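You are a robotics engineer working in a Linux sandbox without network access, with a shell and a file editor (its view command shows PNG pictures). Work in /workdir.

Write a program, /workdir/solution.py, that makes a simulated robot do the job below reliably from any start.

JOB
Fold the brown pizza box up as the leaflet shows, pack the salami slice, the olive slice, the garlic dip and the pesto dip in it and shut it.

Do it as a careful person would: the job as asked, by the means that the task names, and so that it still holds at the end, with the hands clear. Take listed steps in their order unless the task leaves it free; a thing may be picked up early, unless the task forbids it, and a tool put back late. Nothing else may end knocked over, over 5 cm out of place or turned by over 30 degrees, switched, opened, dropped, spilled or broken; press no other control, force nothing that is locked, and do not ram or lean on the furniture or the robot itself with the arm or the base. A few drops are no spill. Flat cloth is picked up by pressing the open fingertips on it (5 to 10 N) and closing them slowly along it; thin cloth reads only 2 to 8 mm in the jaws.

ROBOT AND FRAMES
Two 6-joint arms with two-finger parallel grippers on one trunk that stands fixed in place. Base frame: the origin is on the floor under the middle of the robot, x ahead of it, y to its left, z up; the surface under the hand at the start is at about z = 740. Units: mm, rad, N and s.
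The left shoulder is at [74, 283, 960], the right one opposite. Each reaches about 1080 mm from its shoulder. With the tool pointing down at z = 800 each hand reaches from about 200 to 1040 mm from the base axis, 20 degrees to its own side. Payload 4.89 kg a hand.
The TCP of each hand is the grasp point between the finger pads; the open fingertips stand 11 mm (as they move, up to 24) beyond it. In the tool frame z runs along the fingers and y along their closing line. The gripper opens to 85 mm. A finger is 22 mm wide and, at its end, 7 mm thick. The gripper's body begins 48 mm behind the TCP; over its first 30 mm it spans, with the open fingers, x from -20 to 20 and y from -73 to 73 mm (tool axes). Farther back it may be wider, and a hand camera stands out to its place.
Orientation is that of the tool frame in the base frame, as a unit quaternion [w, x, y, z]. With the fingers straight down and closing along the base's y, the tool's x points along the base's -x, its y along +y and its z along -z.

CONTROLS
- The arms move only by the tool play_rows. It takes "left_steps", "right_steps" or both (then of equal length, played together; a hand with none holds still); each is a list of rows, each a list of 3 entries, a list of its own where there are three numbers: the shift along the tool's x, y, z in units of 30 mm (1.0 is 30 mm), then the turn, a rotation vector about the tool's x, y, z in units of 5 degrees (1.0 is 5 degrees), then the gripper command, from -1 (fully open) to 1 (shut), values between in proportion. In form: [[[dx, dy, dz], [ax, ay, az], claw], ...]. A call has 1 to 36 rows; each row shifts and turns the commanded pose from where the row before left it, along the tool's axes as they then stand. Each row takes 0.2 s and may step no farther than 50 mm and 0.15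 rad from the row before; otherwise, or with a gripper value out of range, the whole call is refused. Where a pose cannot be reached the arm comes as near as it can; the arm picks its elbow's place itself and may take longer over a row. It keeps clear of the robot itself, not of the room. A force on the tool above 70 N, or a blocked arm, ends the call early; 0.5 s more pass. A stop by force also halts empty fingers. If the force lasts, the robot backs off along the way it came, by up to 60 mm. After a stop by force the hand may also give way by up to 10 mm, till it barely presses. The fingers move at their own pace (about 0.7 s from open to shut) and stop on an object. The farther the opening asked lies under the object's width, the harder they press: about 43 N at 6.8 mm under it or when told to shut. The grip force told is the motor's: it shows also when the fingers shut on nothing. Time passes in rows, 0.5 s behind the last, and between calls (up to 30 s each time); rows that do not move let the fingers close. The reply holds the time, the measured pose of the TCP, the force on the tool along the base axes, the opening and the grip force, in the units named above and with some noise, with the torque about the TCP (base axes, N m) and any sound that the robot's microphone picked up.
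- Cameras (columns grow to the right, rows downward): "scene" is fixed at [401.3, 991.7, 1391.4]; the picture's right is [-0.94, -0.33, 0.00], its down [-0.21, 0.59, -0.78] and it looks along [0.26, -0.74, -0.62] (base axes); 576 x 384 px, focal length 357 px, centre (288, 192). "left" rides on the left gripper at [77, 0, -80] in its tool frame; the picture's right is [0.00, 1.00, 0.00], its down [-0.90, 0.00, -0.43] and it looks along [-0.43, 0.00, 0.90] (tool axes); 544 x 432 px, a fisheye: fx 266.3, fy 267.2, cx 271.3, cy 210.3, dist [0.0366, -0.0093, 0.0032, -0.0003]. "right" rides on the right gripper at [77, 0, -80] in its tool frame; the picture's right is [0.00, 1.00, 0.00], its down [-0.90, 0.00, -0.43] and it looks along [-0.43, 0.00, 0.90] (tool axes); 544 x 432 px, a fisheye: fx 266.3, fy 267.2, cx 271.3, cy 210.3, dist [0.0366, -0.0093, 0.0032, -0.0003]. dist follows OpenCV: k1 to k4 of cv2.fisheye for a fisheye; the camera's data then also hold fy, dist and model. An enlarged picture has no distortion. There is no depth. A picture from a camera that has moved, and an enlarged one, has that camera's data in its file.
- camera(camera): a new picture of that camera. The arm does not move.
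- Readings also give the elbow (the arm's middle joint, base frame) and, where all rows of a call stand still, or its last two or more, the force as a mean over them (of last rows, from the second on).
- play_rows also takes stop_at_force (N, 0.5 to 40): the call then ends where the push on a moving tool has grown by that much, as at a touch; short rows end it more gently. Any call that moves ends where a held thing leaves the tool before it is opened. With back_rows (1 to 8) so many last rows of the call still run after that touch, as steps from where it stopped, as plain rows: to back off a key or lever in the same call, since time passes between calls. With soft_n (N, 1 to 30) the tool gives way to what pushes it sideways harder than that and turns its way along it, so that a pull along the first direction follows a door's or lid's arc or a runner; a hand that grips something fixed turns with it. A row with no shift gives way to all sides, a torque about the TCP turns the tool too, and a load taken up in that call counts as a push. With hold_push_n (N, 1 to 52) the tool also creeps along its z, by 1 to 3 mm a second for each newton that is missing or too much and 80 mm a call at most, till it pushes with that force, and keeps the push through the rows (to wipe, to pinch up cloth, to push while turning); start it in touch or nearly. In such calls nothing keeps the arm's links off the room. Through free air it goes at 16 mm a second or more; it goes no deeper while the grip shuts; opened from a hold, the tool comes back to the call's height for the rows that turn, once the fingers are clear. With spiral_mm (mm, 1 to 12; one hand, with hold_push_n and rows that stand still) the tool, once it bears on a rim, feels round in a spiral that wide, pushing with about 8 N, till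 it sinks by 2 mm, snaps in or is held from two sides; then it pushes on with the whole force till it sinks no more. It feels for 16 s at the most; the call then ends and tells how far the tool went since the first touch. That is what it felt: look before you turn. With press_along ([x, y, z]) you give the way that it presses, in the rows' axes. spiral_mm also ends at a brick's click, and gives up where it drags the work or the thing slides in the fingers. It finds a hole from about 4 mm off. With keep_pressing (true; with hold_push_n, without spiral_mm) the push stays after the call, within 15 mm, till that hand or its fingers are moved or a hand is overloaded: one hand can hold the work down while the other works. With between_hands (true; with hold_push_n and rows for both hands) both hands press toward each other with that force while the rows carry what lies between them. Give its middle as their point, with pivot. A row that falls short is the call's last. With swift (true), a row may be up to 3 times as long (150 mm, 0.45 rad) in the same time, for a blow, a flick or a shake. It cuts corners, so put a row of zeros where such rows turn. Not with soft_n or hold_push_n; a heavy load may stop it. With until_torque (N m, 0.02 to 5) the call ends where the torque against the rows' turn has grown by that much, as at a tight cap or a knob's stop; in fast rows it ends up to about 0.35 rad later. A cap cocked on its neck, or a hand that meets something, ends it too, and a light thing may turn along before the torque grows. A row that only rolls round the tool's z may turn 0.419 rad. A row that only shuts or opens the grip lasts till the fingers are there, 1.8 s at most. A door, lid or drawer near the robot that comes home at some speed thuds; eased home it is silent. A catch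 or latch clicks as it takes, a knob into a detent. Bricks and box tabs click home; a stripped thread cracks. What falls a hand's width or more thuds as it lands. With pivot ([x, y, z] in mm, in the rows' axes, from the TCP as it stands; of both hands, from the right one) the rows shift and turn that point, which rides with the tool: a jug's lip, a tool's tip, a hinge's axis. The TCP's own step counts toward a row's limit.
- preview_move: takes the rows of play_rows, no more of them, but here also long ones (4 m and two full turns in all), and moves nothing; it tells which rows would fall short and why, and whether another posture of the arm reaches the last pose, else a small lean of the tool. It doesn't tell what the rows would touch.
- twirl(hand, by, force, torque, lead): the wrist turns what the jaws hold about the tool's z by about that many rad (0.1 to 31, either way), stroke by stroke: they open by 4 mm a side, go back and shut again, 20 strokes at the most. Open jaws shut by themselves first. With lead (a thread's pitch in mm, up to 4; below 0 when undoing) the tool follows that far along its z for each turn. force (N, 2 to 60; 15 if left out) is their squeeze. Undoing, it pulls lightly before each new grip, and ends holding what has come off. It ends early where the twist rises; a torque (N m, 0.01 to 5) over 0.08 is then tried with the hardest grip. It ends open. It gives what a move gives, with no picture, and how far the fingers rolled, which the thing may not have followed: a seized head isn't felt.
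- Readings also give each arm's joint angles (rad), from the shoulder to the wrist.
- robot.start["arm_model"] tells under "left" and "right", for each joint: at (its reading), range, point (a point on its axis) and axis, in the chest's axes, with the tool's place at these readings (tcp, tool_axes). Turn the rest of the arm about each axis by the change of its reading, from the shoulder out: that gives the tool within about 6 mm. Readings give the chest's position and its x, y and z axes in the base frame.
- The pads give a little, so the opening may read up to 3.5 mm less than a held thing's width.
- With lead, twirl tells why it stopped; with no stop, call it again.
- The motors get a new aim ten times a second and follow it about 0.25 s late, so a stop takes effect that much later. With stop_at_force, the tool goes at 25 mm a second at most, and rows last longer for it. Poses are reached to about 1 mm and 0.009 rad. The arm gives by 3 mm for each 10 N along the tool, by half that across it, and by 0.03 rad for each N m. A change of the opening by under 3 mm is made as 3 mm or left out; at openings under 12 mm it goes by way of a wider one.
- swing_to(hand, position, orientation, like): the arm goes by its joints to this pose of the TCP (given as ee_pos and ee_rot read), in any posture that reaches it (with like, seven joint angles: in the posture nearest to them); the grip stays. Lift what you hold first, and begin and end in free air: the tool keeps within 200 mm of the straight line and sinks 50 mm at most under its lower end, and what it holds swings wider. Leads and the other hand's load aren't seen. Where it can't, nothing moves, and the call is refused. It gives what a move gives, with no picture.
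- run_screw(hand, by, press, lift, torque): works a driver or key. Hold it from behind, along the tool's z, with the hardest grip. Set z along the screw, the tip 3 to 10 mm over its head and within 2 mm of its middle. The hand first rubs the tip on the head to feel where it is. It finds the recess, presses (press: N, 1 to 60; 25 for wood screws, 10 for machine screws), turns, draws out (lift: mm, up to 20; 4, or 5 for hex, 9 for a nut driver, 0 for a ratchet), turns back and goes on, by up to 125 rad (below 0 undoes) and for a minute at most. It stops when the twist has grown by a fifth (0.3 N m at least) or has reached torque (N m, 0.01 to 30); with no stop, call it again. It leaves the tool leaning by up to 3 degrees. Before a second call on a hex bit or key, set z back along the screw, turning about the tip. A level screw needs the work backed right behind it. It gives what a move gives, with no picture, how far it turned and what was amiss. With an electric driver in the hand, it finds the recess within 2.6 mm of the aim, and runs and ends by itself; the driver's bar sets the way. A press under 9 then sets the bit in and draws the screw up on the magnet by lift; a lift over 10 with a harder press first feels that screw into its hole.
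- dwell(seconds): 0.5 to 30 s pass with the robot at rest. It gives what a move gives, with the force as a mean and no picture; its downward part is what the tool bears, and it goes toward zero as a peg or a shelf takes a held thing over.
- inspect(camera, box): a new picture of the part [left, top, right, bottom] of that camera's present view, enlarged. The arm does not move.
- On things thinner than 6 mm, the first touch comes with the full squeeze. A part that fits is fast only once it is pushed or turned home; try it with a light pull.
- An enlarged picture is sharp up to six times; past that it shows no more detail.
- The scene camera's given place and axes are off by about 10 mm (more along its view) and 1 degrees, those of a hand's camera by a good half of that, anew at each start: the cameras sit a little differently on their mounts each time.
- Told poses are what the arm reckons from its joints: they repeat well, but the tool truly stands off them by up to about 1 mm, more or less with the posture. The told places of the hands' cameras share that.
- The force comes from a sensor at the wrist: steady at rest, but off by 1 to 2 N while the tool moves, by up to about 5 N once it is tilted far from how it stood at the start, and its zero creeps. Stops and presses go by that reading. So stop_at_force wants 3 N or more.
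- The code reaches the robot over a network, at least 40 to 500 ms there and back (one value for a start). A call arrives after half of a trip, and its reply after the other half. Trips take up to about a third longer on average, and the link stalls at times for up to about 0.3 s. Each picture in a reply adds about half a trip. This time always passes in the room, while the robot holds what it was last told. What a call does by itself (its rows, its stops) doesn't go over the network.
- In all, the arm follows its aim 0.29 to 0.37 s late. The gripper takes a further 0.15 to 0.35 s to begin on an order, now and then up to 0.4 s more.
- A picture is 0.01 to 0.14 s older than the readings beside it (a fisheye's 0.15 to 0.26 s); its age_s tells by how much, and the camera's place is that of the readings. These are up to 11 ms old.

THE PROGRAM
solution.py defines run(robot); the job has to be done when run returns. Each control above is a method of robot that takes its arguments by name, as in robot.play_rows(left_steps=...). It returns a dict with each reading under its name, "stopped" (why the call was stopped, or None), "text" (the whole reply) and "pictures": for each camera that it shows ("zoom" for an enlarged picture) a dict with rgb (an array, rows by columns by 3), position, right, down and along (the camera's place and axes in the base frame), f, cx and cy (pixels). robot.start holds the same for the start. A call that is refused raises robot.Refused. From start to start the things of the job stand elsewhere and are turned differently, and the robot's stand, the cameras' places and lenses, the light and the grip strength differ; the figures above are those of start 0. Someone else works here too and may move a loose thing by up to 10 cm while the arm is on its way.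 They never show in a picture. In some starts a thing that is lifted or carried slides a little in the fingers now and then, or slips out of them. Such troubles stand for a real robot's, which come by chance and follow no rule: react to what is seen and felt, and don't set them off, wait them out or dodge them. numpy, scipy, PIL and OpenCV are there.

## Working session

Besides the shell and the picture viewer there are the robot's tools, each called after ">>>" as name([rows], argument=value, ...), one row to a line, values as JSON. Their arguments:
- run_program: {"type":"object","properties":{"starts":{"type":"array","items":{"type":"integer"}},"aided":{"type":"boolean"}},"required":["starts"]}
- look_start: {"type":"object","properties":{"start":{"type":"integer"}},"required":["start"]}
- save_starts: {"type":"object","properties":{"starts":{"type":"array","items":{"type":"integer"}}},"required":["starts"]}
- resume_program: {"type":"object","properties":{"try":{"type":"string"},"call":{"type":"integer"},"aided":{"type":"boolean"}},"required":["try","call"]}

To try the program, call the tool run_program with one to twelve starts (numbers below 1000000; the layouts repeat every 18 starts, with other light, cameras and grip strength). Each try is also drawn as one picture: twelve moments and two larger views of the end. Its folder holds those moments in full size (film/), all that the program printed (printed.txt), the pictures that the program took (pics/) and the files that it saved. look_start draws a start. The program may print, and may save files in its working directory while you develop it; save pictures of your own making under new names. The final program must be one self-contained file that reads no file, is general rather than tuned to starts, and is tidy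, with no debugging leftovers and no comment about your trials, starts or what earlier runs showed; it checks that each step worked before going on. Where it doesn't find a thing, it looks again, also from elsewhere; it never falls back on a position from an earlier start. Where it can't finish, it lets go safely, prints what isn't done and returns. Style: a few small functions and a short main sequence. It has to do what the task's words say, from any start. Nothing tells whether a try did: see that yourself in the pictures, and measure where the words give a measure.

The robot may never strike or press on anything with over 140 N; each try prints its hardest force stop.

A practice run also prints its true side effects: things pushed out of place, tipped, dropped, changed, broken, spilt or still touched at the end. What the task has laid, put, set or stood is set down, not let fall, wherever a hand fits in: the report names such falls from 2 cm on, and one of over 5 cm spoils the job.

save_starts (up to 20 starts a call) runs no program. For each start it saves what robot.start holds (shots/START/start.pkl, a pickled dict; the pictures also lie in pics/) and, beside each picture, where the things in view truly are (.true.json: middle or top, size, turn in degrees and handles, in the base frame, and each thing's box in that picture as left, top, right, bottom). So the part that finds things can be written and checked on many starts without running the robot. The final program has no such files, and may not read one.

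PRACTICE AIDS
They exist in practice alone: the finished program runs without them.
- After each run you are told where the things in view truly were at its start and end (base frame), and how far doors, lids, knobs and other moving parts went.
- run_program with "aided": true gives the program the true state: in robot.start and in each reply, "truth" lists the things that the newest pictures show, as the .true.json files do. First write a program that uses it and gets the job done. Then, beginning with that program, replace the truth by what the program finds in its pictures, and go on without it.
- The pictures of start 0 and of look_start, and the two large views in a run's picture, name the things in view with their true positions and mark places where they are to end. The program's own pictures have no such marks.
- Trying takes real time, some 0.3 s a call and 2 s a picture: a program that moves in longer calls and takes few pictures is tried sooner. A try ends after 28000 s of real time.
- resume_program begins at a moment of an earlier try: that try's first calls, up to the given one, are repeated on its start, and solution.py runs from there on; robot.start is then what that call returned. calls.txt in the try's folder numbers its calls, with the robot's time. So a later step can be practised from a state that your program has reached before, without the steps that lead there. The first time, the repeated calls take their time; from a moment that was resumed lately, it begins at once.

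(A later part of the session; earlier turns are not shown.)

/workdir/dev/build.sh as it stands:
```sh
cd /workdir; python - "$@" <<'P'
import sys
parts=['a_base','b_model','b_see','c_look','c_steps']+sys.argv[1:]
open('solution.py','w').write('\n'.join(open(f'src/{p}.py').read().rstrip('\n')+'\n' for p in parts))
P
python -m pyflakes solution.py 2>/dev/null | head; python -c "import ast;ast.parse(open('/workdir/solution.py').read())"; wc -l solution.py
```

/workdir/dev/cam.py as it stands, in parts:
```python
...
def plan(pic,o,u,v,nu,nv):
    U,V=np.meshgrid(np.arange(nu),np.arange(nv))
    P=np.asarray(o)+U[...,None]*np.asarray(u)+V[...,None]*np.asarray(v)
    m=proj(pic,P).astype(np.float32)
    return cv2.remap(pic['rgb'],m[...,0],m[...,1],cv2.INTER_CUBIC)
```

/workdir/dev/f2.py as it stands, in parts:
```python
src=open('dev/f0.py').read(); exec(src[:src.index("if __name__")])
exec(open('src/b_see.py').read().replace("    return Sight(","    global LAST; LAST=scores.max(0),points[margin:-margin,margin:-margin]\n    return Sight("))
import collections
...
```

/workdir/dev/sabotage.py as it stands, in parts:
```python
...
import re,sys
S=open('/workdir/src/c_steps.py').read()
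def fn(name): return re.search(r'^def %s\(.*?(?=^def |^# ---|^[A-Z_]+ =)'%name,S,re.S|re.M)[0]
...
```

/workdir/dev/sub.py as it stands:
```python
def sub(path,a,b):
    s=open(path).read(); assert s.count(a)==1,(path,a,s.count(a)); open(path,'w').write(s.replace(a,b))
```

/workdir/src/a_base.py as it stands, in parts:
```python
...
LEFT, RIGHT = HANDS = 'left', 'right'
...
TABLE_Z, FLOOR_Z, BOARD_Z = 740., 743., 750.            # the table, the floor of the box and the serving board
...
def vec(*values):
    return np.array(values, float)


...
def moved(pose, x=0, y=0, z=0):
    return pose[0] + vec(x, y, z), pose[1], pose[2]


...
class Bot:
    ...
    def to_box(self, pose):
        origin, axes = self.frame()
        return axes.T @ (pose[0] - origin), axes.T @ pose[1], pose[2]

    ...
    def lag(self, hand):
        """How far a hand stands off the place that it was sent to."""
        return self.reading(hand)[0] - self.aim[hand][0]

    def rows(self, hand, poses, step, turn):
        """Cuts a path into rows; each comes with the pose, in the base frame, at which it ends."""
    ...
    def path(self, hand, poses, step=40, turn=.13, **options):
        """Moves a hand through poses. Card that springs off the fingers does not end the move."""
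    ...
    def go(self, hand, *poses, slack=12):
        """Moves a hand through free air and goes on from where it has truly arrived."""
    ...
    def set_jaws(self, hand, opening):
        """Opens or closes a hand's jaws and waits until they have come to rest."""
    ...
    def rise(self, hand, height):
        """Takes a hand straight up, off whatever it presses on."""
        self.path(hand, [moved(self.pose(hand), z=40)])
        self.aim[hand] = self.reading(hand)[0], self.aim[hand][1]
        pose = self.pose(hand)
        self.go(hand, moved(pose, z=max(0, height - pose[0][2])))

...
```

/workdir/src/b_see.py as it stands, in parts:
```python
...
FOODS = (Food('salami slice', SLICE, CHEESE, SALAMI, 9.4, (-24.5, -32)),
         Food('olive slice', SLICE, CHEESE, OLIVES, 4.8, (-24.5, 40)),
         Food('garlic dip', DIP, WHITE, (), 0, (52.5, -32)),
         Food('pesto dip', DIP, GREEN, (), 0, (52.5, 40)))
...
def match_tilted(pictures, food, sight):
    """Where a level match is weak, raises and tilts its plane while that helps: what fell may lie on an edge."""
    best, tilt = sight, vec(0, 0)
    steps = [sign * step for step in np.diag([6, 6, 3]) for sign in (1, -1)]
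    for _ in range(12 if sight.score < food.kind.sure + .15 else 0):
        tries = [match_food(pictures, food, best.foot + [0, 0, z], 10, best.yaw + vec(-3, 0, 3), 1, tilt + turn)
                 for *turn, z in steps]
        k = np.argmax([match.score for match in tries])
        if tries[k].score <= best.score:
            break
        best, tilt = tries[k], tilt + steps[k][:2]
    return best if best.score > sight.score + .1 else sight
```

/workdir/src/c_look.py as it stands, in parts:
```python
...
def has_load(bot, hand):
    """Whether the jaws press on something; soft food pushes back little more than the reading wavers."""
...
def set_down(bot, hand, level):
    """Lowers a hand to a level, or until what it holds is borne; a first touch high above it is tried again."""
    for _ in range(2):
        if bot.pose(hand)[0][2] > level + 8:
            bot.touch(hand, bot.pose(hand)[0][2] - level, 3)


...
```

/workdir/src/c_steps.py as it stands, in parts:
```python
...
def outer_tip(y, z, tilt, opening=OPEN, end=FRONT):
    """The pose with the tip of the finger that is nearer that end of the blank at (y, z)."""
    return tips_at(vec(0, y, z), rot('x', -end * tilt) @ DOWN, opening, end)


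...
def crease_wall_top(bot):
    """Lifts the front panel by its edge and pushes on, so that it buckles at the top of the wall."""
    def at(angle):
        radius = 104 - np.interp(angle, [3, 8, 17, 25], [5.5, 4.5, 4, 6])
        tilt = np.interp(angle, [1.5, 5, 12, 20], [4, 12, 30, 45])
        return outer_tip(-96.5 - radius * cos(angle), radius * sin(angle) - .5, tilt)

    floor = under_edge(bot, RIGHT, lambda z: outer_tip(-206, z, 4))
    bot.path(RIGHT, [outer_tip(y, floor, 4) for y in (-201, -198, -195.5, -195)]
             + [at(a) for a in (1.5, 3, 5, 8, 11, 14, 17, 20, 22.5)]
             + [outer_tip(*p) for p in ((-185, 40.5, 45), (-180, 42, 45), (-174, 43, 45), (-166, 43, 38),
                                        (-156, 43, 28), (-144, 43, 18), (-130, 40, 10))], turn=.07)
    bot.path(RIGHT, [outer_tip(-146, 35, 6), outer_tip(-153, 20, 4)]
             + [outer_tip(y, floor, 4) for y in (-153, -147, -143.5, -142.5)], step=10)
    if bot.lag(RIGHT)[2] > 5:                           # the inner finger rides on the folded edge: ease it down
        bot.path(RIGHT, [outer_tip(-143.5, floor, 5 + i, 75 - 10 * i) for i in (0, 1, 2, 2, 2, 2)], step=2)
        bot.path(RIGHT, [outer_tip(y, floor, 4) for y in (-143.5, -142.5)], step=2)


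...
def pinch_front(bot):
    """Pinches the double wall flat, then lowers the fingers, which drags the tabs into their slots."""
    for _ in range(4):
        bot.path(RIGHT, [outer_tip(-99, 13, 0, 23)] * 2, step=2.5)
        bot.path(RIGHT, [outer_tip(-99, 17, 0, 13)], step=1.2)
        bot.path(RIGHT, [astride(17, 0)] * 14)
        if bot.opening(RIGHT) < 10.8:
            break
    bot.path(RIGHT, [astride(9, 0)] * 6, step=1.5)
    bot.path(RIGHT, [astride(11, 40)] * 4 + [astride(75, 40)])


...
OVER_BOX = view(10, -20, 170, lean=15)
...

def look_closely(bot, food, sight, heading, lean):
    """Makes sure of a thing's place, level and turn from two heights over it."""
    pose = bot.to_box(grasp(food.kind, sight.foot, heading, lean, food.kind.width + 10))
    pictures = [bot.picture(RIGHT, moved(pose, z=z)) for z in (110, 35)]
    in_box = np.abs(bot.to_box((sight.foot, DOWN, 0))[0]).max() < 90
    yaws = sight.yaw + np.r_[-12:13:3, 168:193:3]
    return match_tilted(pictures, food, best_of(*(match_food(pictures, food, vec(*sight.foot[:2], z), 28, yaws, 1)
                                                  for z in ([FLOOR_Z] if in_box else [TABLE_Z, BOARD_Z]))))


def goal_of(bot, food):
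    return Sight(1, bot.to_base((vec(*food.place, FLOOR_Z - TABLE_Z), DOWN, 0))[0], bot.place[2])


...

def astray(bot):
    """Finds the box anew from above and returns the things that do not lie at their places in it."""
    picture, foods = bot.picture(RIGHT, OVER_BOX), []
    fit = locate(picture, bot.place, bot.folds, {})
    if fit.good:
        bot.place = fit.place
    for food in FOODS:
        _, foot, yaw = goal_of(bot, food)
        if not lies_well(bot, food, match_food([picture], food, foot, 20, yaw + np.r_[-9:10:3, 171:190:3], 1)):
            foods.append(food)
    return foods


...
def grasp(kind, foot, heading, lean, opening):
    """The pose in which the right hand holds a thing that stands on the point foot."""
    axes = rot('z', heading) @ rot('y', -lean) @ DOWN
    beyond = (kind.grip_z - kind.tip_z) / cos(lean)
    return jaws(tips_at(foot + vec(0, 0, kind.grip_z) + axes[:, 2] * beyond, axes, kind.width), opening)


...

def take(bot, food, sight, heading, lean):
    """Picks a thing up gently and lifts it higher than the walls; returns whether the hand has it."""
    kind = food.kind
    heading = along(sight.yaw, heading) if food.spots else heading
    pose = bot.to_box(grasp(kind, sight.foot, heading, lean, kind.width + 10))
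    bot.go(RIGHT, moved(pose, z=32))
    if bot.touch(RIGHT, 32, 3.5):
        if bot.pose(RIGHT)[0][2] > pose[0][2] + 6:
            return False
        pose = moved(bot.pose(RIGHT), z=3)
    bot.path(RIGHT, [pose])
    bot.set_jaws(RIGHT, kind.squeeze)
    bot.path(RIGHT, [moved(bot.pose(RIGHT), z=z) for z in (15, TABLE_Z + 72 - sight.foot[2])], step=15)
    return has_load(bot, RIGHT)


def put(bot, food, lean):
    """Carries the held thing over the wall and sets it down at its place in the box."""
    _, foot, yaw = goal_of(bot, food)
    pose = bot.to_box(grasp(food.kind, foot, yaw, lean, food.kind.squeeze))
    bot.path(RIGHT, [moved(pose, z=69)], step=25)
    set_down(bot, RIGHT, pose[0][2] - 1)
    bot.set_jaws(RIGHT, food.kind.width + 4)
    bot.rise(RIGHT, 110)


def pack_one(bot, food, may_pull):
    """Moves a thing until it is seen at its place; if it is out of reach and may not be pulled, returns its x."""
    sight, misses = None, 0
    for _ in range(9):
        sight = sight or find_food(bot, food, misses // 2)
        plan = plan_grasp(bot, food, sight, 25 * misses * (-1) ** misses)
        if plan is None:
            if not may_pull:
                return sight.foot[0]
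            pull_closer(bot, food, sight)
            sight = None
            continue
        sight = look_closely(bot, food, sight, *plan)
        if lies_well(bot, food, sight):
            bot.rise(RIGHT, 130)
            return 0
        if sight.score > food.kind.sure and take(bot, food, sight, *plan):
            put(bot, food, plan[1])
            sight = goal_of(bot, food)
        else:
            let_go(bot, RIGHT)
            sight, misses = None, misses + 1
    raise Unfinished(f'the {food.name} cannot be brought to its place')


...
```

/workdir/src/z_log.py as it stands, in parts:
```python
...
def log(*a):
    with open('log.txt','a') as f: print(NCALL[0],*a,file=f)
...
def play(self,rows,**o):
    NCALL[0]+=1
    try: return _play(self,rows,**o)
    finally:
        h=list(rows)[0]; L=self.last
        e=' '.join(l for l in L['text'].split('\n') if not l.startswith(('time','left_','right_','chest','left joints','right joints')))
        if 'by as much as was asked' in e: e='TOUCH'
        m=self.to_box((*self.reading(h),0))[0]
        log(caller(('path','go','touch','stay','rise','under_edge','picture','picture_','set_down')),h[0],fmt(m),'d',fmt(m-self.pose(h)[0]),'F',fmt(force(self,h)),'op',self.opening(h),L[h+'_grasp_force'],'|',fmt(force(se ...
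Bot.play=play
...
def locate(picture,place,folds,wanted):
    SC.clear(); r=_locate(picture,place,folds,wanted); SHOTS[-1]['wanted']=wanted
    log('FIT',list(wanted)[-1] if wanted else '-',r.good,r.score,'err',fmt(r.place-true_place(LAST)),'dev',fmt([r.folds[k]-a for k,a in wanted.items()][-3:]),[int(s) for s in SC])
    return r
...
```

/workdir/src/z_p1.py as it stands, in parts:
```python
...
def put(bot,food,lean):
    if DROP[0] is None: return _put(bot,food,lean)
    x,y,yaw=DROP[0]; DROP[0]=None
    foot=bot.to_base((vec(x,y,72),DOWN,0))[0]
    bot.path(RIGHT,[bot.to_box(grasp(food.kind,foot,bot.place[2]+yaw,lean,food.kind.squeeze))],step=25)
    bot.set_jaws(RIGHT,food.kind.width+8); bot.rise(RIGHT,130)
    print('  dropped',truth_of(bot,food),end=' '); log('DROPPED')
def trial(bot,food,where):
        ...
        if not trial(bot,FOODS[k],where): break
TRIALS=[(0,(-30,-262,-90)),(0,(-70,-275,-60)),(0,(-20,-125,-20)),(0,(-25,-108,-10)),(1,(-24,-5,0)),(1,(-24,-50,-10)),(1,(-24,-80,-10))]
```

View /workdir/dev/m.png

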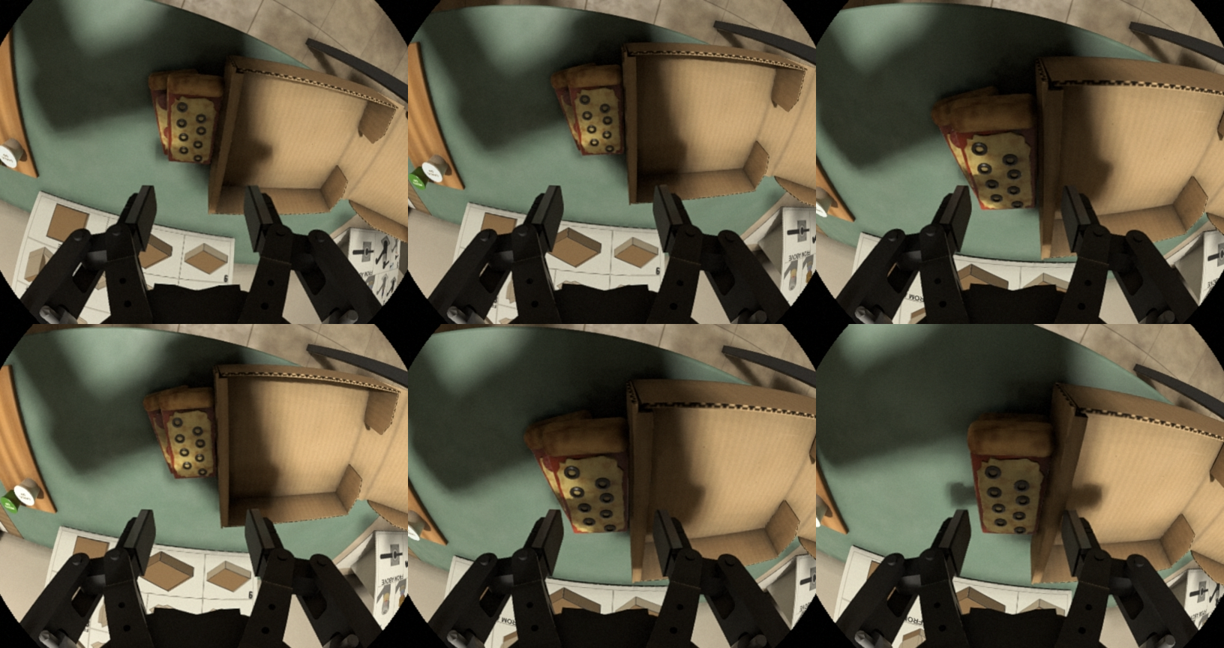

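```bash
cd /workdir; grep -E "(take|put) r.*held thing" -A2 runs/0[567]*/log.txt | sed -E 's/ \| \([^)]*\)//; s/ d \([^)]*\)//; s/runs.//; s/.log.txt//; s/stopped in (row [0-9]+).*/LEFT \1/' | cut -c1-130 | head -60; grep -hE " take r" runs/0[567]*/log.txt | wc -l
```

```text
053_start19:182 put r (-35.1 -42.0 87.9) F (-0.9 0.1 -1.0) op 45.1 2.0 LEFT row 11
053_start19-183 put r (-31.7 -31.7 86.6) F (-0.3 -0.5 -0.3) op 45.1 1.8 
053_start19-184 is_held r (-31.6 -31.9 86.2) F (-0.2 -0.8 -0.2) op 45.1 1.7 
--
053_start22:194 take r (13.6 -258.0 87.2) F (-0.5 -0.5 -0.4) op 44.3 0.1 LEFT row 4
053_start22-195 take r (13.5 -258.1 86.9) F (-0.3 -0.7 -0.5) op 44.3 0.1 
053_start22-196 is_held r (13.5 -258.1 87.0) F (-0.2 -0.4 -0.4) op 44.3 0.0 
--
054_start19:179 take r (-133.1 -277.7 34.4) F (0.4 0.6 -1.0) op 43.7 2.0 LEFT row 7
054_start19-180 take r (-133.0 -276.8 34.9) F (0.2 0.2 -1.1) op 43.1 1.6 
054_start19-181 take r (-133.3 -277.0 86.5) F (-0.7 0.7 -1.7) op 43.1 1.5 
--
054_start19:198 take r (-60.0 -313.7 34.6) F (-0.4 0.8 -1.7) op 44.0 1.9 LEFT row 7
054_start19-199 take r (-58.8 -313.3 34.4) F (-0.9 0.4 -1.1) op 43.7 1.2 
054_start19-200 take r (-59.2 -313.3 86.2) F (-0.1 0.1 -1.9) op 43.7 0.9 
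--
054_start30:209 take r (16.1 -250.4 35.3) F (0.4 -0.1 -0.5) op 44.4 2.8 LEFT row 7
054_start30-210 take r (16.1 -250.4 35.4) F (0.2 0.2 -0.5) op 44.1 2.0 
054_start30-211 take r (16.5 -250.3 86.7) F (0.7 0.2 -1.5) op 43.5 0.9 
--
055_start23:178 take r (49.6 -399.5 34.1) F (-0.2 0.3 0.0) op 46.4 0.9 LEFT row 7
055_start23-179 take r (49.6 -399.7 35.4) F (-0.0 -0.4 -0.5) op 46.4 1.4 
055_start23-180 take r (49.7 -399.6 87.4) F (0.5 -0.1 -0.2) op 46.4 1.7 
--
055_start34:201 put r (-1.5 -70.2 86.0) F (0.5 0.9 -0.8) op 46.0 1.8 LEFT row 9
055_start34-202 put r (-28.3 39.7 86.7) F (1.0 0.9 -0.5) op 46.0 1.1 
055_start34-203 put r (-28.5 39.5 32.1) F (0.8 1.2 -0.4) op 46.0 1.2 TOUCH
--
055_start34:244 put r (109.1 -231.5 96.3) F (0.8 0.8 0.2) op 39.5 0.1 LEFT row 5
055_start34-245 put r (50.0 39.7 94.4) F (0.9 0.9 0.3) op 39.5 0.1 
055_start34-246 put r (49.6 40.2 35.2) F (0.7 1.0 0.7) op 39.5 0.0 
--
055_start46:194 take r (61.7 -311.5 34.6) F (0.2 1.3 1.2) op 46.7 0.3 LEFT row 7
055_start46:195 take r (61.8 -311.5 35.0) F (0.2 1.7 0.9) op 46.7 0.8 LEFT row 1
055_start46-196 take r (61.9 -311.5 35.0) F (0.0 1.7 0.8) op 46.4 0.7 
055_start46-197 take r (61.2 -311.4 86.7) F (-0.4 1.3 0.0) op 46.4 1.4 
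--
064_start37:273 take r (-61.7 -316.1 34.7) F (-1.1 -1.8 -0.6) op 47.6 0.1 LEFT row 7
064_start37-274 take r (-61.7 -316.2 35.1) F (-1.1 -1.6 0.4) op 44.0 1.9 
064_start37-275 take r (-62.0 -316.1 86.7) F (-0.8 -1.5 -1.0) op 44.0 2.6 
--
064_start39:252 take r (-150.8 -343.0 34.4) F (0.3 1.1 -0.4) op 46.8 1.6 LEFT row 7
064_start39-253 take r (-150.8 -343.0 34.4) F (0.5 0.8 0.0) op 46.4 0.5 
064_start39-254 take r (-151.3 -343.0 87.0) F (0.3 1.2 -0.6) op 46.4 1.1 
--
065_start37:226 take r (-57.9 -316.9 34.9) F (-1.3 -1.6 -0.4) op 46.8 0.8 LEFT row 7
065_start37-227 take r (-57.8 -316.8 34.9) F (-1.5 -1.8 0.0) op 46.3 0.7 
065_start37-228 take r (-57.0 -316.6 86.7) F (-1.5 -1.8 -0.9) op 46.3 0.5 
--
067_start48:181 take r (-45.1 -296.4 86.9) F (0.1 0.4 -0.2) op 45.6 0.1 LEFT row 4
067_start48-182 take r (-45.1 -296.4 86.7) F (0.2 0.3 -0.4) op 45.6 0.2 
067_start48-183 dwell (-0.2 0.8 -1.5) (-0.3 0.6 -0.4)
--
067_start51:237 take r (-29.6 -388.9 87.1) F (-1.1 0.4 -2.1) op 46.8 1.5 LEFT row 4
067_start51-238 take r (-29.1 -390.1 87.1) F (-1.2 0.1 -1.9) op 46.3 0.7 
067_start51-239 put r (-29.0 39.6 86.3) F (0.1 0.4 -1.0) op 46.3 0.9 
524
```

```bash
cd /workdir; python - <<'P'
exec(open('dev/sub.py').read())
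sub('src/b_see.py','''    """Where a level match is weak, raises and tilts its plane while that helps: what fell may lie on an edge."""
''','''    """Raises and tilts the plane of a level match while that helps, as what has fallen may lie on an edge."""
''')
sub('src/b_see.py','range(12 if sight.score < food.kind.sure + .15 else 0)','range(12)')
sub('src/b_see.py','sight.score + .1 else','sight.score + .05 else')
sub('src/c_steps.py','''def astray(bot):
    """Finds the box anew from above and returns the things that do not lie at their places in it."""
    picture, foods = bot.picture(RIGHT, OVER_BOX), []
    fit = locate(picture, bot.place, bot.folds, {})
    if fit.good:
        bot.place = fit.place
    for food in FOODS:
''','''def follow_box(bot, *poses):
    """Looks from above whether the box has been moved, and returns the picture."""
    picture, here = bot.picture(RIGHT, *poses), bot.place
    fit = locate(picture, bot.place, bot.folds, {})
    if fit.good:
        bot.place = fit.place
    return picture


def astray(bot):
    """The things that do not lie at their places in the box."""
    picture, foods = follow_box(bot, OVER_BOX), []
    for food in FOODS:
''')
sub('src/c_steps.py',"picture, here = bot.picture(RIGHT, *poses), bot.place","picture = bot.picture(RIGHT, *poses)")
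sub('src/c_steps.py','''def take(bot, food, sight, heading, lean):
    """Picks a thing up gently and lifts it higher than the walls; returns whether the hand has it."""
''','''def carry(bot, step, *poses):
    """Moves the right hand with its load; returns False as soon as that shifts in the jaws or leaves them."""
    bot.play({RIGHT: bot.rows(RIGHT, poses, step, .13)})
    return not bot.last['stopped'] and has_load(bot, RIGHT)


def take(bot, food, sight, heading, lean):
    """Picks a thing up gently and lifts it higher than the walls; returns whether the hand has it well."""
''')
sub('src/c_steps.py','''    bot.path(RIGHT, [moved(bot.pose(RIGHT), z=z) for z in (15, TABLE_Z + 72 - sight.foot[2])], step=15)
    return has_load(bot, RIGHT)
''','''    return carry(bot, 15, *(moved(bot.pose(RIGHT), z=z) for z in (15, TABLE_Z + 72 - sight.foot[2])))
''')
sub('src/c_steps.py','''    """Carries the held thing over the wall and sets it down at its place in the box."""
    _, foot, yaw = goal_of(bot, food)
    pose = bot.to_box(grasp(food.kind, foot, yaw, lean, food.kind.squeeze))
    bot.path(RIGHT, [moved(pose, z=69)], step=25)
    set_down(bot, RIGHT, pose[0][2] - 1)
    bot.set_jaws(RIGHT, food.kind.width + 4)
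    bot.rise(RIGHT, 110)
''','''    """Sets the held thing down in the box and returns True; one that shifts on the way is taken back instead."""
    start, pose = bot.pose(RIGHT), grasp(food.kind, vec(*food.place, FLOOR_Z - TABLE_Z), 0, lean, food.kind.squeeze)
    if not carry(bot, 25, moved(pose, z=69)):
        bot.go(RIGHT, moved(bot.pose(RIGHT), z=50), moved(start, z=50))     # it may hang lower than the walls
        return False
    follow_box(bot)
    bot.path(RIGHT, [moved(pose, z=69)], step=25)
    set_down(bot, RIGHT, pose[0][2] - 1)
    bot.set_jaws(RIGHT, food.kind.width + 4)
    bot.rise(RIGHT, 110)
    return True
''')
sub('src/c_steps.py','''        if sight.score > food.kind.sure and take(bot, food, sight, *plan):
            put(bot, food, plan[1])
''','''        if sight.score > food.kind.sure and take(bot, food, sight, *plan) and put(bot, food, plan[1]):
''')
sub('src/z_log.py',"'picture_','set_down')","'picture_','set_down','carry')")
sub('src/z_p1.py',"log('DROPPED')","log('DROPPED'); return True")
sub('src/z_p1.py',"TRIALS=[(0,(-30,-262,-90)),(0,(-70,-275,-60)),(0,(-20,-125,-20)),(0,(-25,-108,-10)),(1,(-24,-5,0)),(1,(-24,-50,-10)),(1,(-24,-80,-10))]",
"TRIALS=[(0,(-30,-262,-90)),(0,(-70,-275,-60)),(0,(-20,-145,-20)),(1,(-24,-5,0)),(1,(-50,-285,-20)),(2,(20,-180,0)),(3,(0,-20,0)),(1,(-25,-108,-10))]")
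P
bash dev/build.sh z_log z_probe z_p1
```

```text
1293 solution.py
```

>>> resume_program(try="077_start153", call=172, aided=true)

```text
start 153: the program ran to its end; ended at 969 s after 209 calls; force stops 0; side effects: pz olive was dropped, not set down; olive slice was let fall 7 cm into its place; picture: runs/090_start153/film.png
truly, at the start (base frame, mm): brown pizza box middle [826.0, 96.0, 741.0], turned -9.0 degrees; salami slice middle [723.0, -188.0, 760.0], turned -87.0 degrees; brown pizza box inside top [827.0, 98.0, 743.0], turned -9.0 degrees; olive slice middle [805.0, -184.0, 760.0], turned -87.0 degrees; garlic dip middle [886.0, -145.0, 763.0], turned -87.0 degrees; pesto dip middle [929.0, -213.0, 763.0], turned -87.0 degrees; bristle head middle [678.0, -475.0, 759.0], turned -90.0 degrees; brown pizza box left back ear middle [731.0, 235.0, 741.0], turned to 0.0 degrees (shut 90.0, open 0.0); soap valve middle [748.0, -405.0, 752.0], turned -90.0 degrees; brown pizza box left lid wing middle [760.0, 352.0, 741.0], turned to 0.0 degrees (shut 90.0, open 0.0); brown pizza box left side middle [711.0, 115.0, 741.0], turned to 0.0 degrees (shut 90.0, open 0.0); brown pizza box back wall middle [846.0, 216.0, 741.0], turned to -0.0 degrees (shut 90.0, open 0.0); pump spring middle [778.0, -475.0, 753.0], turned -90.0 degrees; brown pizza box lid middle [865.0, 331.0, 741.0], turned to 0.0 degrees (shut 90.0, open 0.0); serving board middle [823.0, -183.0, 745.0], turned -87.0 degrees; pump piston middle [848.0, -430.0, 754.0], turned -90.0 degrees
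truly, at the end (base frame, mm): brown pizza box middle [763.0, 145.0, 741.0], turned 21.0 degrees; salami slice middle [756.0, 101.0, 753.0], turned -158.0 degrees; brown pizza box inside top [763.0, 147.0, 743.0], turned 21.0 degrees; olive slice middle [733.0, 178.0, 752.0], turned -164.0 degrees; garlic dip middle [888.0, -147.0, 763.0], turned -89.0 degrees; pesto dip middle [929.0, -213.0, 763.0], turned -87.0 degrees; brown pizza box lid flap middle [663.0, 406.0, 901.0], turned to 66.0 degrees (shut 90.0, open 0.0); brown pizza box right lid wing middle [771.0, 364.0, 843.0], turned to 93.4 degrees (shut 90.0, open 0.0); brown pizza box lid middle [688.0, 342.0, 826.0], turned to 1.4 degrees (shut 90.0, open 0.0); brown pizza box left lid wing middle [611.0, 303.0, 843.0], turned to 93.4 degrees (shut 90.0, open 0.0); brown pizza box wall top middle [797.0, 58.0, 792.0], turned to 87.3 degrees (shut 90.0, open 0.0); brown pizza box front wall middle [798.0, 55.0, 767.0], turned to 89.4 degrees (shut 90.0, open 0.0); brown pizza box inner wall middle [796.0, 61.0, 767.0], turned to 91.9 degrees (shut 90.0, open 0.0); brown pizza box right back ear middle [788.0, 257.0, 766.0], turned to 86.4 degrees (shut 90.0, open 0.0); brown pizza box back wall middle [721.0, 255.0, 756.0], turned to 35.5 degrees (shut 90.0, open 0.0); serving board middle [823.0, -183.0, 745.0], turned -87.0 degrees
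truly, parts that move: brown pizza box left back ear turns from 90 (shut) to 0 (open) degrees: 0 at the start, 0 to 85.8 on the way, 85.5 at the end; brown pizza box left lid wing turns from 90 (shut) to 0 (open) degrees: 0 at the start, 0 to 93.4 on the way, 93.4 at the end; brown pizza box left side turns from 90 (shut) to 0 (open) degrees: 0 at the start, 0 to 89.9 on the way, 89.8 at the end; brown pizza box back wall turns from 90 (shut) to 0 (open) degrees: -0 at the start, -0 to 37.7 on the way, 35.5 at the end; brown pizza box lid turns from 90 (shut) to 0 (open) degrees: 0 at the start, 0 to 1.9 on the way, 1.4 at the end; brown pizza box lid flap turns from 90 (shut) to 0 (open) degrees: 66.1 at the start, 66 to 66.1 on the way, 66 at the end; brown pizza box right lid wing turns from 90 (shut) to 0 (open) degrees: 93.4 at the start, 93.4 to 93.4 on the way, 93.4 at the end; brown pizza box wall top turns from 90 (shut) to 0 (open) degrees: 87.3 at the start, 87.3 to 87.3 on the way, 87.3 at the end
place (765.0 136.3 20.6)
(765.6 137.4 20.7)
salami slice (-30, -262, -90)  dropped (-22.4 -241.1 25.0) tilt 16 -> ok 6 pics (-25.8 -31.7 13.0) tilt 0
salami slice (-70, -275, -60)  dropped (-34.7 -233.6 16.0) tilt 10 -> ok 9 pics (-26.2 -32.3 13.0) tilt 0
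salami slice (-20, -145, -20)  dropped (-19.4 -147.1 10.0) tilt 0 -> ok 9 pics (-25.4 -32.5 13.0) tilt 0
olive slice (-24, -5, 0)  dropped (-17.4 40.6 12.0) tilt 178 -> FAIL the olive slice is not to be seen 5 pics (-17.4 40.6 12.0) tilt 178
```

```bash
cd /workdir; grep -E "TRIAL|DROPPED|FIT|TILTED|look_closely|held thing|let_go" runs/090_start153/log.txt | sed -E 's/ \| \([^)]*\)//; s/ d \([^)]*\)//; s/stopped in (row [0-9]+).*/LEFT \1/; s/look_closely/lc/' | cut -c1-130 | head -70
```

```text
4 FIT - True 145 err (0.7 0.9 0.1) dev () [145, 145, 144]
4 TRIAL salami slice (-30, -262, -90)
7 lc r (-156.6 -293.4 145.1) F (0.4 -0.6 0.6) op 60.4 0.3 
9 lc r (-157.1 -293.8 70.0) F (-0.1 -0.1 0.0) op 60.4 0.1 
10 FOOD lc salami slice 0.47 (723.0 -179.6 740.0) err (0.0 8.4 -10.0) yaw 2 tilt 0
10 FOOD lc salami slice 0.77 (723.0 -187.6 750.0) err (0.0 0.4 0.0) yaw -1 tilt 0
14 set_jaws r (-156.3 -293.6 34.4) F (-0.2 -0.2 0.5) op 47.9 0.0 LEFT row 1
22 DROPPED
25 lc r (-20.7 -234.5 144.4) F (0.3 -0.2 0.3) op 60.4 0.0 
27 lc r (-20.3 -234.5 70.0) F (0.6 0.2 -0.2) op 60.4 0.1 
28 FOOD lc salami slice 0.31 (836.0 -101.6 740.0) err (6.0 -5.6 0.0) yaw 4 tilt 16
28 FOOD lc salami slice 0.47 (832.0 -94.6 750.0) err (2.0 1.4 10.0) yaw 4 tilt 16
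28 TILTED salami slice 0.47 -> 0.74 (830.0 -96.6 756.0) [830.0, -96.0, 765.0] 16
32 set_jaws r (-23.7 -236.9 41.4) F (0.8 0.0 0.4) op 50.0 0.0 LEFT row 1
38 FIT - True 79 err (1.0 1.3 0.1) dev () [75, 75, 79]
45 lc r (-28.3 -31.9 138.1) F (-0.5 0.4 -0.1) op 60.4 0.0 
47 lc r (-29.2 -32.2 63.1) F (-0.3 -0.1 0.0) op 60.4 0.1 
48 FOOD lc salami slice 0.72 (754.3 100.2 743.0) err (1.3 1.2 0.0) yaw -0 tilt 0
50 TRIAL salami slice (-70, -275, -60)
53 lc r (-36.3 -34.5 143.6) F (0.2 0.2 0.2) op 60.0 0.0 
55 lc r (-34.9 -36.4 70.0) F (-0.8 0.3 0.1) op 60.0 0.1 
56 FOOD lc salami slice 0.72 (754.0 99.8 743.0) err (1.0 0.8 0.0) yaw -1 tilt 0
67 DROPPED
70 lc r (-40.6 -231.0 144.7) F (0.0 0.6 0.4) op 60.4 0.1 
72 lc r (-40.9 -230.8 70.4) F (-0.0 0.4 0.2) op 60.4 0.0 
73 FOOD lc salami slice 0.65 (820.0 -91.2 740.0) err (4.0 1.8 0.0) yaw 2 tilt 10
73 FOOD lc salami slice 0.65 (812.0 -91.2 750.0) err (-4.0 1.8 10.0) yaw 2 tilt 10
73 TILTED salami slice 0.65 -> 0.75 (818.0 -93.2 743.2) [816.0, -93.0, 756.0] 10
78 let_go r (-46.8 -228.6 76.5) F (0.1 0.1 -0.5) op 75.1 0.1 
79 let_go r (-46.3 -229.1 116.8) F (0.1 0.3 -0.7) op 75.1 0.0 
80 let_go r (-45.9 -228.9 170.4) F (0.1 0.2 -0.5) op 75.1 0.0 
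83 lc r (-40.8 -230.7 144.7) F (0.3 0.4 0.0) op 60.0 0.1 
85 lc r (-40.5 -231.6 69.6) F (-0.1 0.7 0.1) op 60.0 0.1 
86 FOOD lc salami slice 0.65 (821.0 -91.2 740.0) err (5.0 1.8 0.0) yaw 2 tilt 10
86 FOOD lc salami slice 0.63 (813.0 -91.2 750.0) err (-3.0 1.8 10.0) yaw 2 tilt 10
86 TILTED salami slice 0.65 -> 0.75 (818.0 -93.2 743.2) [816.0, -93.0, 756.0] 10
95 FIT - True 127 err (0.9 1.2 0.2) dev () [123, 123, 127]
97 put r (-28.2 -32.7 28.6) F (-0.4 -0.0 2.7) op 46.8 3.3 LEFT row 2
103 lc r (-29.8 -32.1 138.3) F (-0.2 0.4 -0.5) op 60.4 0.1 
105 lc r (-28.1 -31.5 63.0) F (-0.3 0.0 -0.1) op 60.4 0.1 
106 FOOD lc salami slice 0.71 (753.5 98.8 743.0) err (0.5 0.8 0.0) yaw -0 tilt 0
108 TRIAL salami slice (-20, -145, -20)
111 lc r (-35.6 -36.8 144.8) F (-0.4 -0.1 -0.5) op 60.0 0.1 
113 lc r (-35.6 -38.1 69.8) F (0.1 0.4 -0.1) op 60.0 0.0 
114 FOOD lc salami slice 0.67 (753.0 98.4 743.0) err (0.0 0.4 0.0) yaw -1 tilt 0
125 DROPPED
128 lc r (-30.6 -148.4 144.5) F (-0.3 0.2 -0.7) op 60.9 0.0 
130 lc r (-31.2 -148.8 69.7) F (-0.1 0.3 -0.4) op 60.9 0.1 
131 FOOD lc salami slice 0.72 (800.0 -5.6 740.0) err (0.0 1.4 0.0) yaw 2 tilt 0
131 FOOD lc salami slice 0.52 (792.0 -5.6 750.0) err (-8.0 1.4 10.0) yaw 2 tilt 0
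136 let_go r (-32.6 -140.7 72.5) F (-0.1 0.0 -0.8) op 76.8 0.1 
137 let_go r (-32.3 -139.9 112.2) F (0.2 0.0 -0.9) op 76.8 0.1 
138 let_go r (-32.1 -140.3 170.1) F (0.0 0.1 -0.6) op 76.8 0.1 
141 lc r (-32.0 -147.5 143.9) F (-0.5 0.5 -0.6) op 60.9 0.1 
143 lc r (-31.4 -148.9 70.5) F (-0.4 0.6 -0.4) op 60.9 0.0 
144 FOOD lc salami slice 0.74 (800.0 -5.6 740.0) err (0.0 1.4 0.0) yaw 2 tilt 0
144 FOOD lc salami slice 0.53 (792.0 -5.6 750.0) err (-8.0 1.4 10.0) yaw 2 tilt 0
153 FIT - True 110 err (0.6 1.4 0.2) dev () [111, 110, 110]
161 lc r (-28.3 -32.1 138.6) F (-0.2 -0.2 -0.7) op 60.0 0.0 
163 lc r (-29.2 -32.0 62.7) F (-0.2 -0.2 -0.4) op 60.0 0.0 
164 FOOD lc salami slice 0.72 (752.7 108.7 743.0) err (0.7 1.7 0.0) yaw -1 tilt 0
166 TRIAL olive slice (-24, -5, 0)
169 lc r (-84.4 -329.3 144.6) F (-0.1 -0.4 -0.4) op 60.4 0.1 
171 lc r (-84.4 -329.9 70.1) F (-0.1 -0.1 0.0) op 60.4 0.1 
172 FOOD lc olive slice 0.48 (804.0 -180.6 740.0) err (0.0 7.4 -10.0) yaw 0 tilt 0
172 FOOD lc olive slice 0.74 (804.0 -187.6 750.0) err (0.0 0.4 0.0) yaw 0 tilt 0
183 DROPPED
196 let_go r (-98.9 -187.3 279.7) F (-0.2 0.4 -0.8) op 85.2 0.0 
197 let_go r (-98.9 -187.2 319.6) F (0.3 0.5 -0.7) op 85.2 0.0 
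198 let_go r (-98.9 -187.0 319.8) F (0.1 0.4 -0.6) op 85.2 0.1 
```

```bash
cd /workdir; awk '($1>=74 && $1<=77)||($1>=87 && $1<=94)||($1>=132 && $1<=135)||($1>=145 && $1<=152)' runs/090_start153/log.txt | grep -v dwell | sed -E 's/ \| \([^)]*\)//; s/stopped in (row [0-9]+).*/LEFT \1/' | cut -c1-130
```

```text
74 take r (-37.1 -233.1 60.0) d (-0.2 -0.3 -0.1) F (-0.1 0.3 -0.1) op 60.4 0.1 
75 take r (-37.3 -233.2 37.9) d (0.0 0.0 0.0) F (-0.4 0.6 0.9) op 60.4 0.1 TOUCH
76 set_jaws r (-37.3 -233.2 38.2) d (0.0 0.0 0.3) F (-0.3 0.3 0.6) op 75.1 0.0 
87 take r (-36.5 -232.5 60.8) d (0.4 0.3 0.7) F (-0.0 0.5 -0.1) op 60.0 0.0 
88 take r (-36.5 -232.6 30.4) d (0.0 0.0 0.0) F (0.3 0.7 0.8) op 60.0 0.0 TOUCH
89 take r (-36.7 -232.6 33.6) d (-0.2 -0.0 0.2) F (0.3 0.3 -0.1) op 60.0 0.1 
90 set_jaws r (-36.7 -232.6 34.0) d (-0.2 -0.0 0.6) F (0.3 0.3 0.8) op 46.8 1.9 
92 take r (-36.8 -232.8 101.9) d (-0.3 -0.2 -0.3) F (0.4 0.4 -1.1) op 46.8 1.3 
93 put r (-28.5 -32.2 97.7) d (0.3 -0.2 0.8) F (-0.1 0.1 -0.4) op 46.8 1.1 
94 follow_box r (-28.4 -32.4 97.5) d (0.3 -0.4 0.6) F (-0.2 0.3 -0.3) op 46.8 2.1 
132 take r (-22.7 -144.4 57.7) d (0.2 -0.2 0.8) F (-0.3 0.2 -0.7) op 60.9 0.2 
133 take r (-22.6 -143.7 33.8) d (0.0 0.0 0.0) F (-0.4 0.1 -0.1) op 60.9 0.0 TOUCH
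134 set_jaws r (-22.6 -143.7 33.9) d (0.0 0.0 0.1) F (0.1 0.2 -0.8) op 76.8 0.1 
145 take r (-22.8 -144.3 56.9) d (0.1 -0.2 -0.0) F (-0.2 0.4 -0.1) op 60.9 0.1 
146 take r (-22.3 -144.5 30.5) d (0.0 0.0 0.0) F (-0.5 0.5 0.4) op 60.9 0.2 TOUCH
147 take r (-22.6 -144.5 33.5) d (-0.3 0.0 0.0) F (-0.1 0.1 -1.0) op 60.9 0.2 
148 set_jaws r (-22.6 -144.5 34.1) d (-0.3 0.0 0.6) F (-0.1 0.1 0.5) op 46.1 1.2 
150 take r (-22.5 -144.5 106.0) d (-0.2 0.1 0.5) F (0.5 0.0 -0.8) op 46.1 1.2 
151 put r (-28.9 -31.1 96.5) d (-0.2 0.9 -0.4) F (-0.3 -0.1 -0.8) op 46.1 1.6 
152 follow_box r (-29.3 -31.9 96.4) d (-0.6 0.1 -0.5) F (-0.5 -0.1 -1.2) op 46.1 1.6 
```

```bash
cd /workdir; for r in 054_start26 055_start31 066_start51 067_start44 067_start51; do grep -E "pinch_front|fold_front" runs/$r/log.txt | sed -n 2,7p | sed -E 's/ \| \([^)]*\)//; s/ r \([^)]*\)//; s/stopped in (row [0-9]+).*/LEFT \1/' | cut -c1-90; echo; done
```

```text
80 fold_front d (-0.0 0.3 17.4) F (-6.5 -2.4 29.6) op 26.7 14.2 
81 pinch_front d (-0.5 0.3 2.5) F (0.2 2.8 5.2) op 23.2 1.4 
82 pinch_front d (-0.7 1.5 -0.1) F (2.0 8.1 -2.3) op 15.1 8.8 
83 pinch_front d (-0.4 -0.5 0.3) F (-1.6 2.4 1.6) op 9.2 29.1 
84 pinch_front d (-0.2 -0.5 8.3) F (-5.9 -0.6 16.1) op 9.2 29.8 
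85 pinch_front d (-0.9 -1.3 1.0) F (-0.4 0.4 -0.3) op 40.5 0.0 

87 fold_front d (0.1 0.5 16.7) F (-8.3 -4.1 30.7) op 26.9 15.3 
88 pinch_front d (0.0 0.0 0.0) F (-1.7 0.7 1.1) op 23.2 3.9 LEFT row 2
89 pinch_front d (0.4 0.7 0.9) F (2.9 5.0 1.3) op 23.2 2.8 
90 pinch_front d (0.1 1.6 -1.9) F (1.7 8.0 -3.4) op 15.2 9.1 
91 pinch_front d (0.1 -0.5 -1.3) F (1.4 -0.1 -2.5) op 9.1 20.6 
92 pinch_front d (0.1 -0.4 6.7) F (-0.9 -1.9 11.9) op 9.1 20.4 

80 fold_front d (0.0 1.0 16.8) F (-7.3 -0.8 29.2) op 28.0 10.5 
81 pinch_front d (0.0 0.0 0.0) F (0.6 0.4 1.2) op 23.9 2.7 LEFT row 4
82 pinch_front d (0.0 1.2 0.5) F (1.0 4.2 -0.3) op 24.4 2.3 
83 pinch_front d (-0.6 2.8 -2.8) F (2.5 9.7 -3.8) op 17.6 10.8 
84 pinch_front d (-0.4 -0.3 -2.0) F (-2.0 0.4 -2.8) op 9.2 17.1 
85 pinch_front d (-0.3 -0.2 6.0) F (-4.9 -2.5 9.6) op 9.2 17.4 

80 fold_front d (0.3 0.6 17.2) F (-5.0 -3.1 28.6) op 27.5 18.1 
81 pinch_front d (0.0 0.0 0.0) F (-0.7 -0.8 0.9) op 23.9 3.1 LEFT row 2
82 pinch_front d (-0.1 1.4 0.1) F (0.6 3.7 1.9) op 23.6 2.2 
83 pinch_front d (-0.2 1.6 -2.4) F (0.1 5.5 -2.4) op 14.0 7.1 
84 pinch_front d (-0.2 0.4 -1.7) F (0.2 -2.7 -5.5) op 9.2 29.2 
85 pinch_front d (-0.1 0.3 6.2) F (-3.5 -0.3 10.7) op 9.2 29.6 

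80 fold_front d (0.0 0.0 0.0) F (0.7 1.4 1.6) op 23.9 1.7 LEFT row 36
81 fold_front d (0.1 0.2 1.5) F (-1.3 0.9 4.7) op 23.7 1.4 
82 pinch_front d (0.0 0.6 0.7) F (0.5 3.4 4.6) op 24.4 1.9 
83 pinch_front d (-0.2 3.0 -2.6) F (2.2 10.5 -3.8) op 18.1 10.2 
84 pinch_front d (-0.2 0.6 -2.2) F (2.8 4.0 -1.1) op 11.2 10.9 
85 pinch_front d (0.3 -0.6 -1.0) F (0.4 -0.1 -0.5) op 23.2 0.1 
```

```bash
cd /workdir; python - <<'P'
exec(open('dev/sub.py').read())
sub('src/c_steps.py','''        bot.path(RIGHT, [outer_tip(-99, 13, 0, 23)] * 2, step=2.5)
''','''        bot.path(RIGHT, [outer_tip(-99, 13, 0, 23)] * 2, step=2.5)
        if bot.lag(RIGHT)[2] > 15:                      # the inner wall lies on an ear and must not be forced
            return bot.rise(RIGHT, 120)
''')
sub('src/c_steps.py','# the inner finger rides on the folded edge: ease it down',"# the gripper rides on the panel's edge: ease it down")
P
cp -r src old/src_ctx10b; bash dev/build.sh z_log
```

```text
1248 solution.py
```

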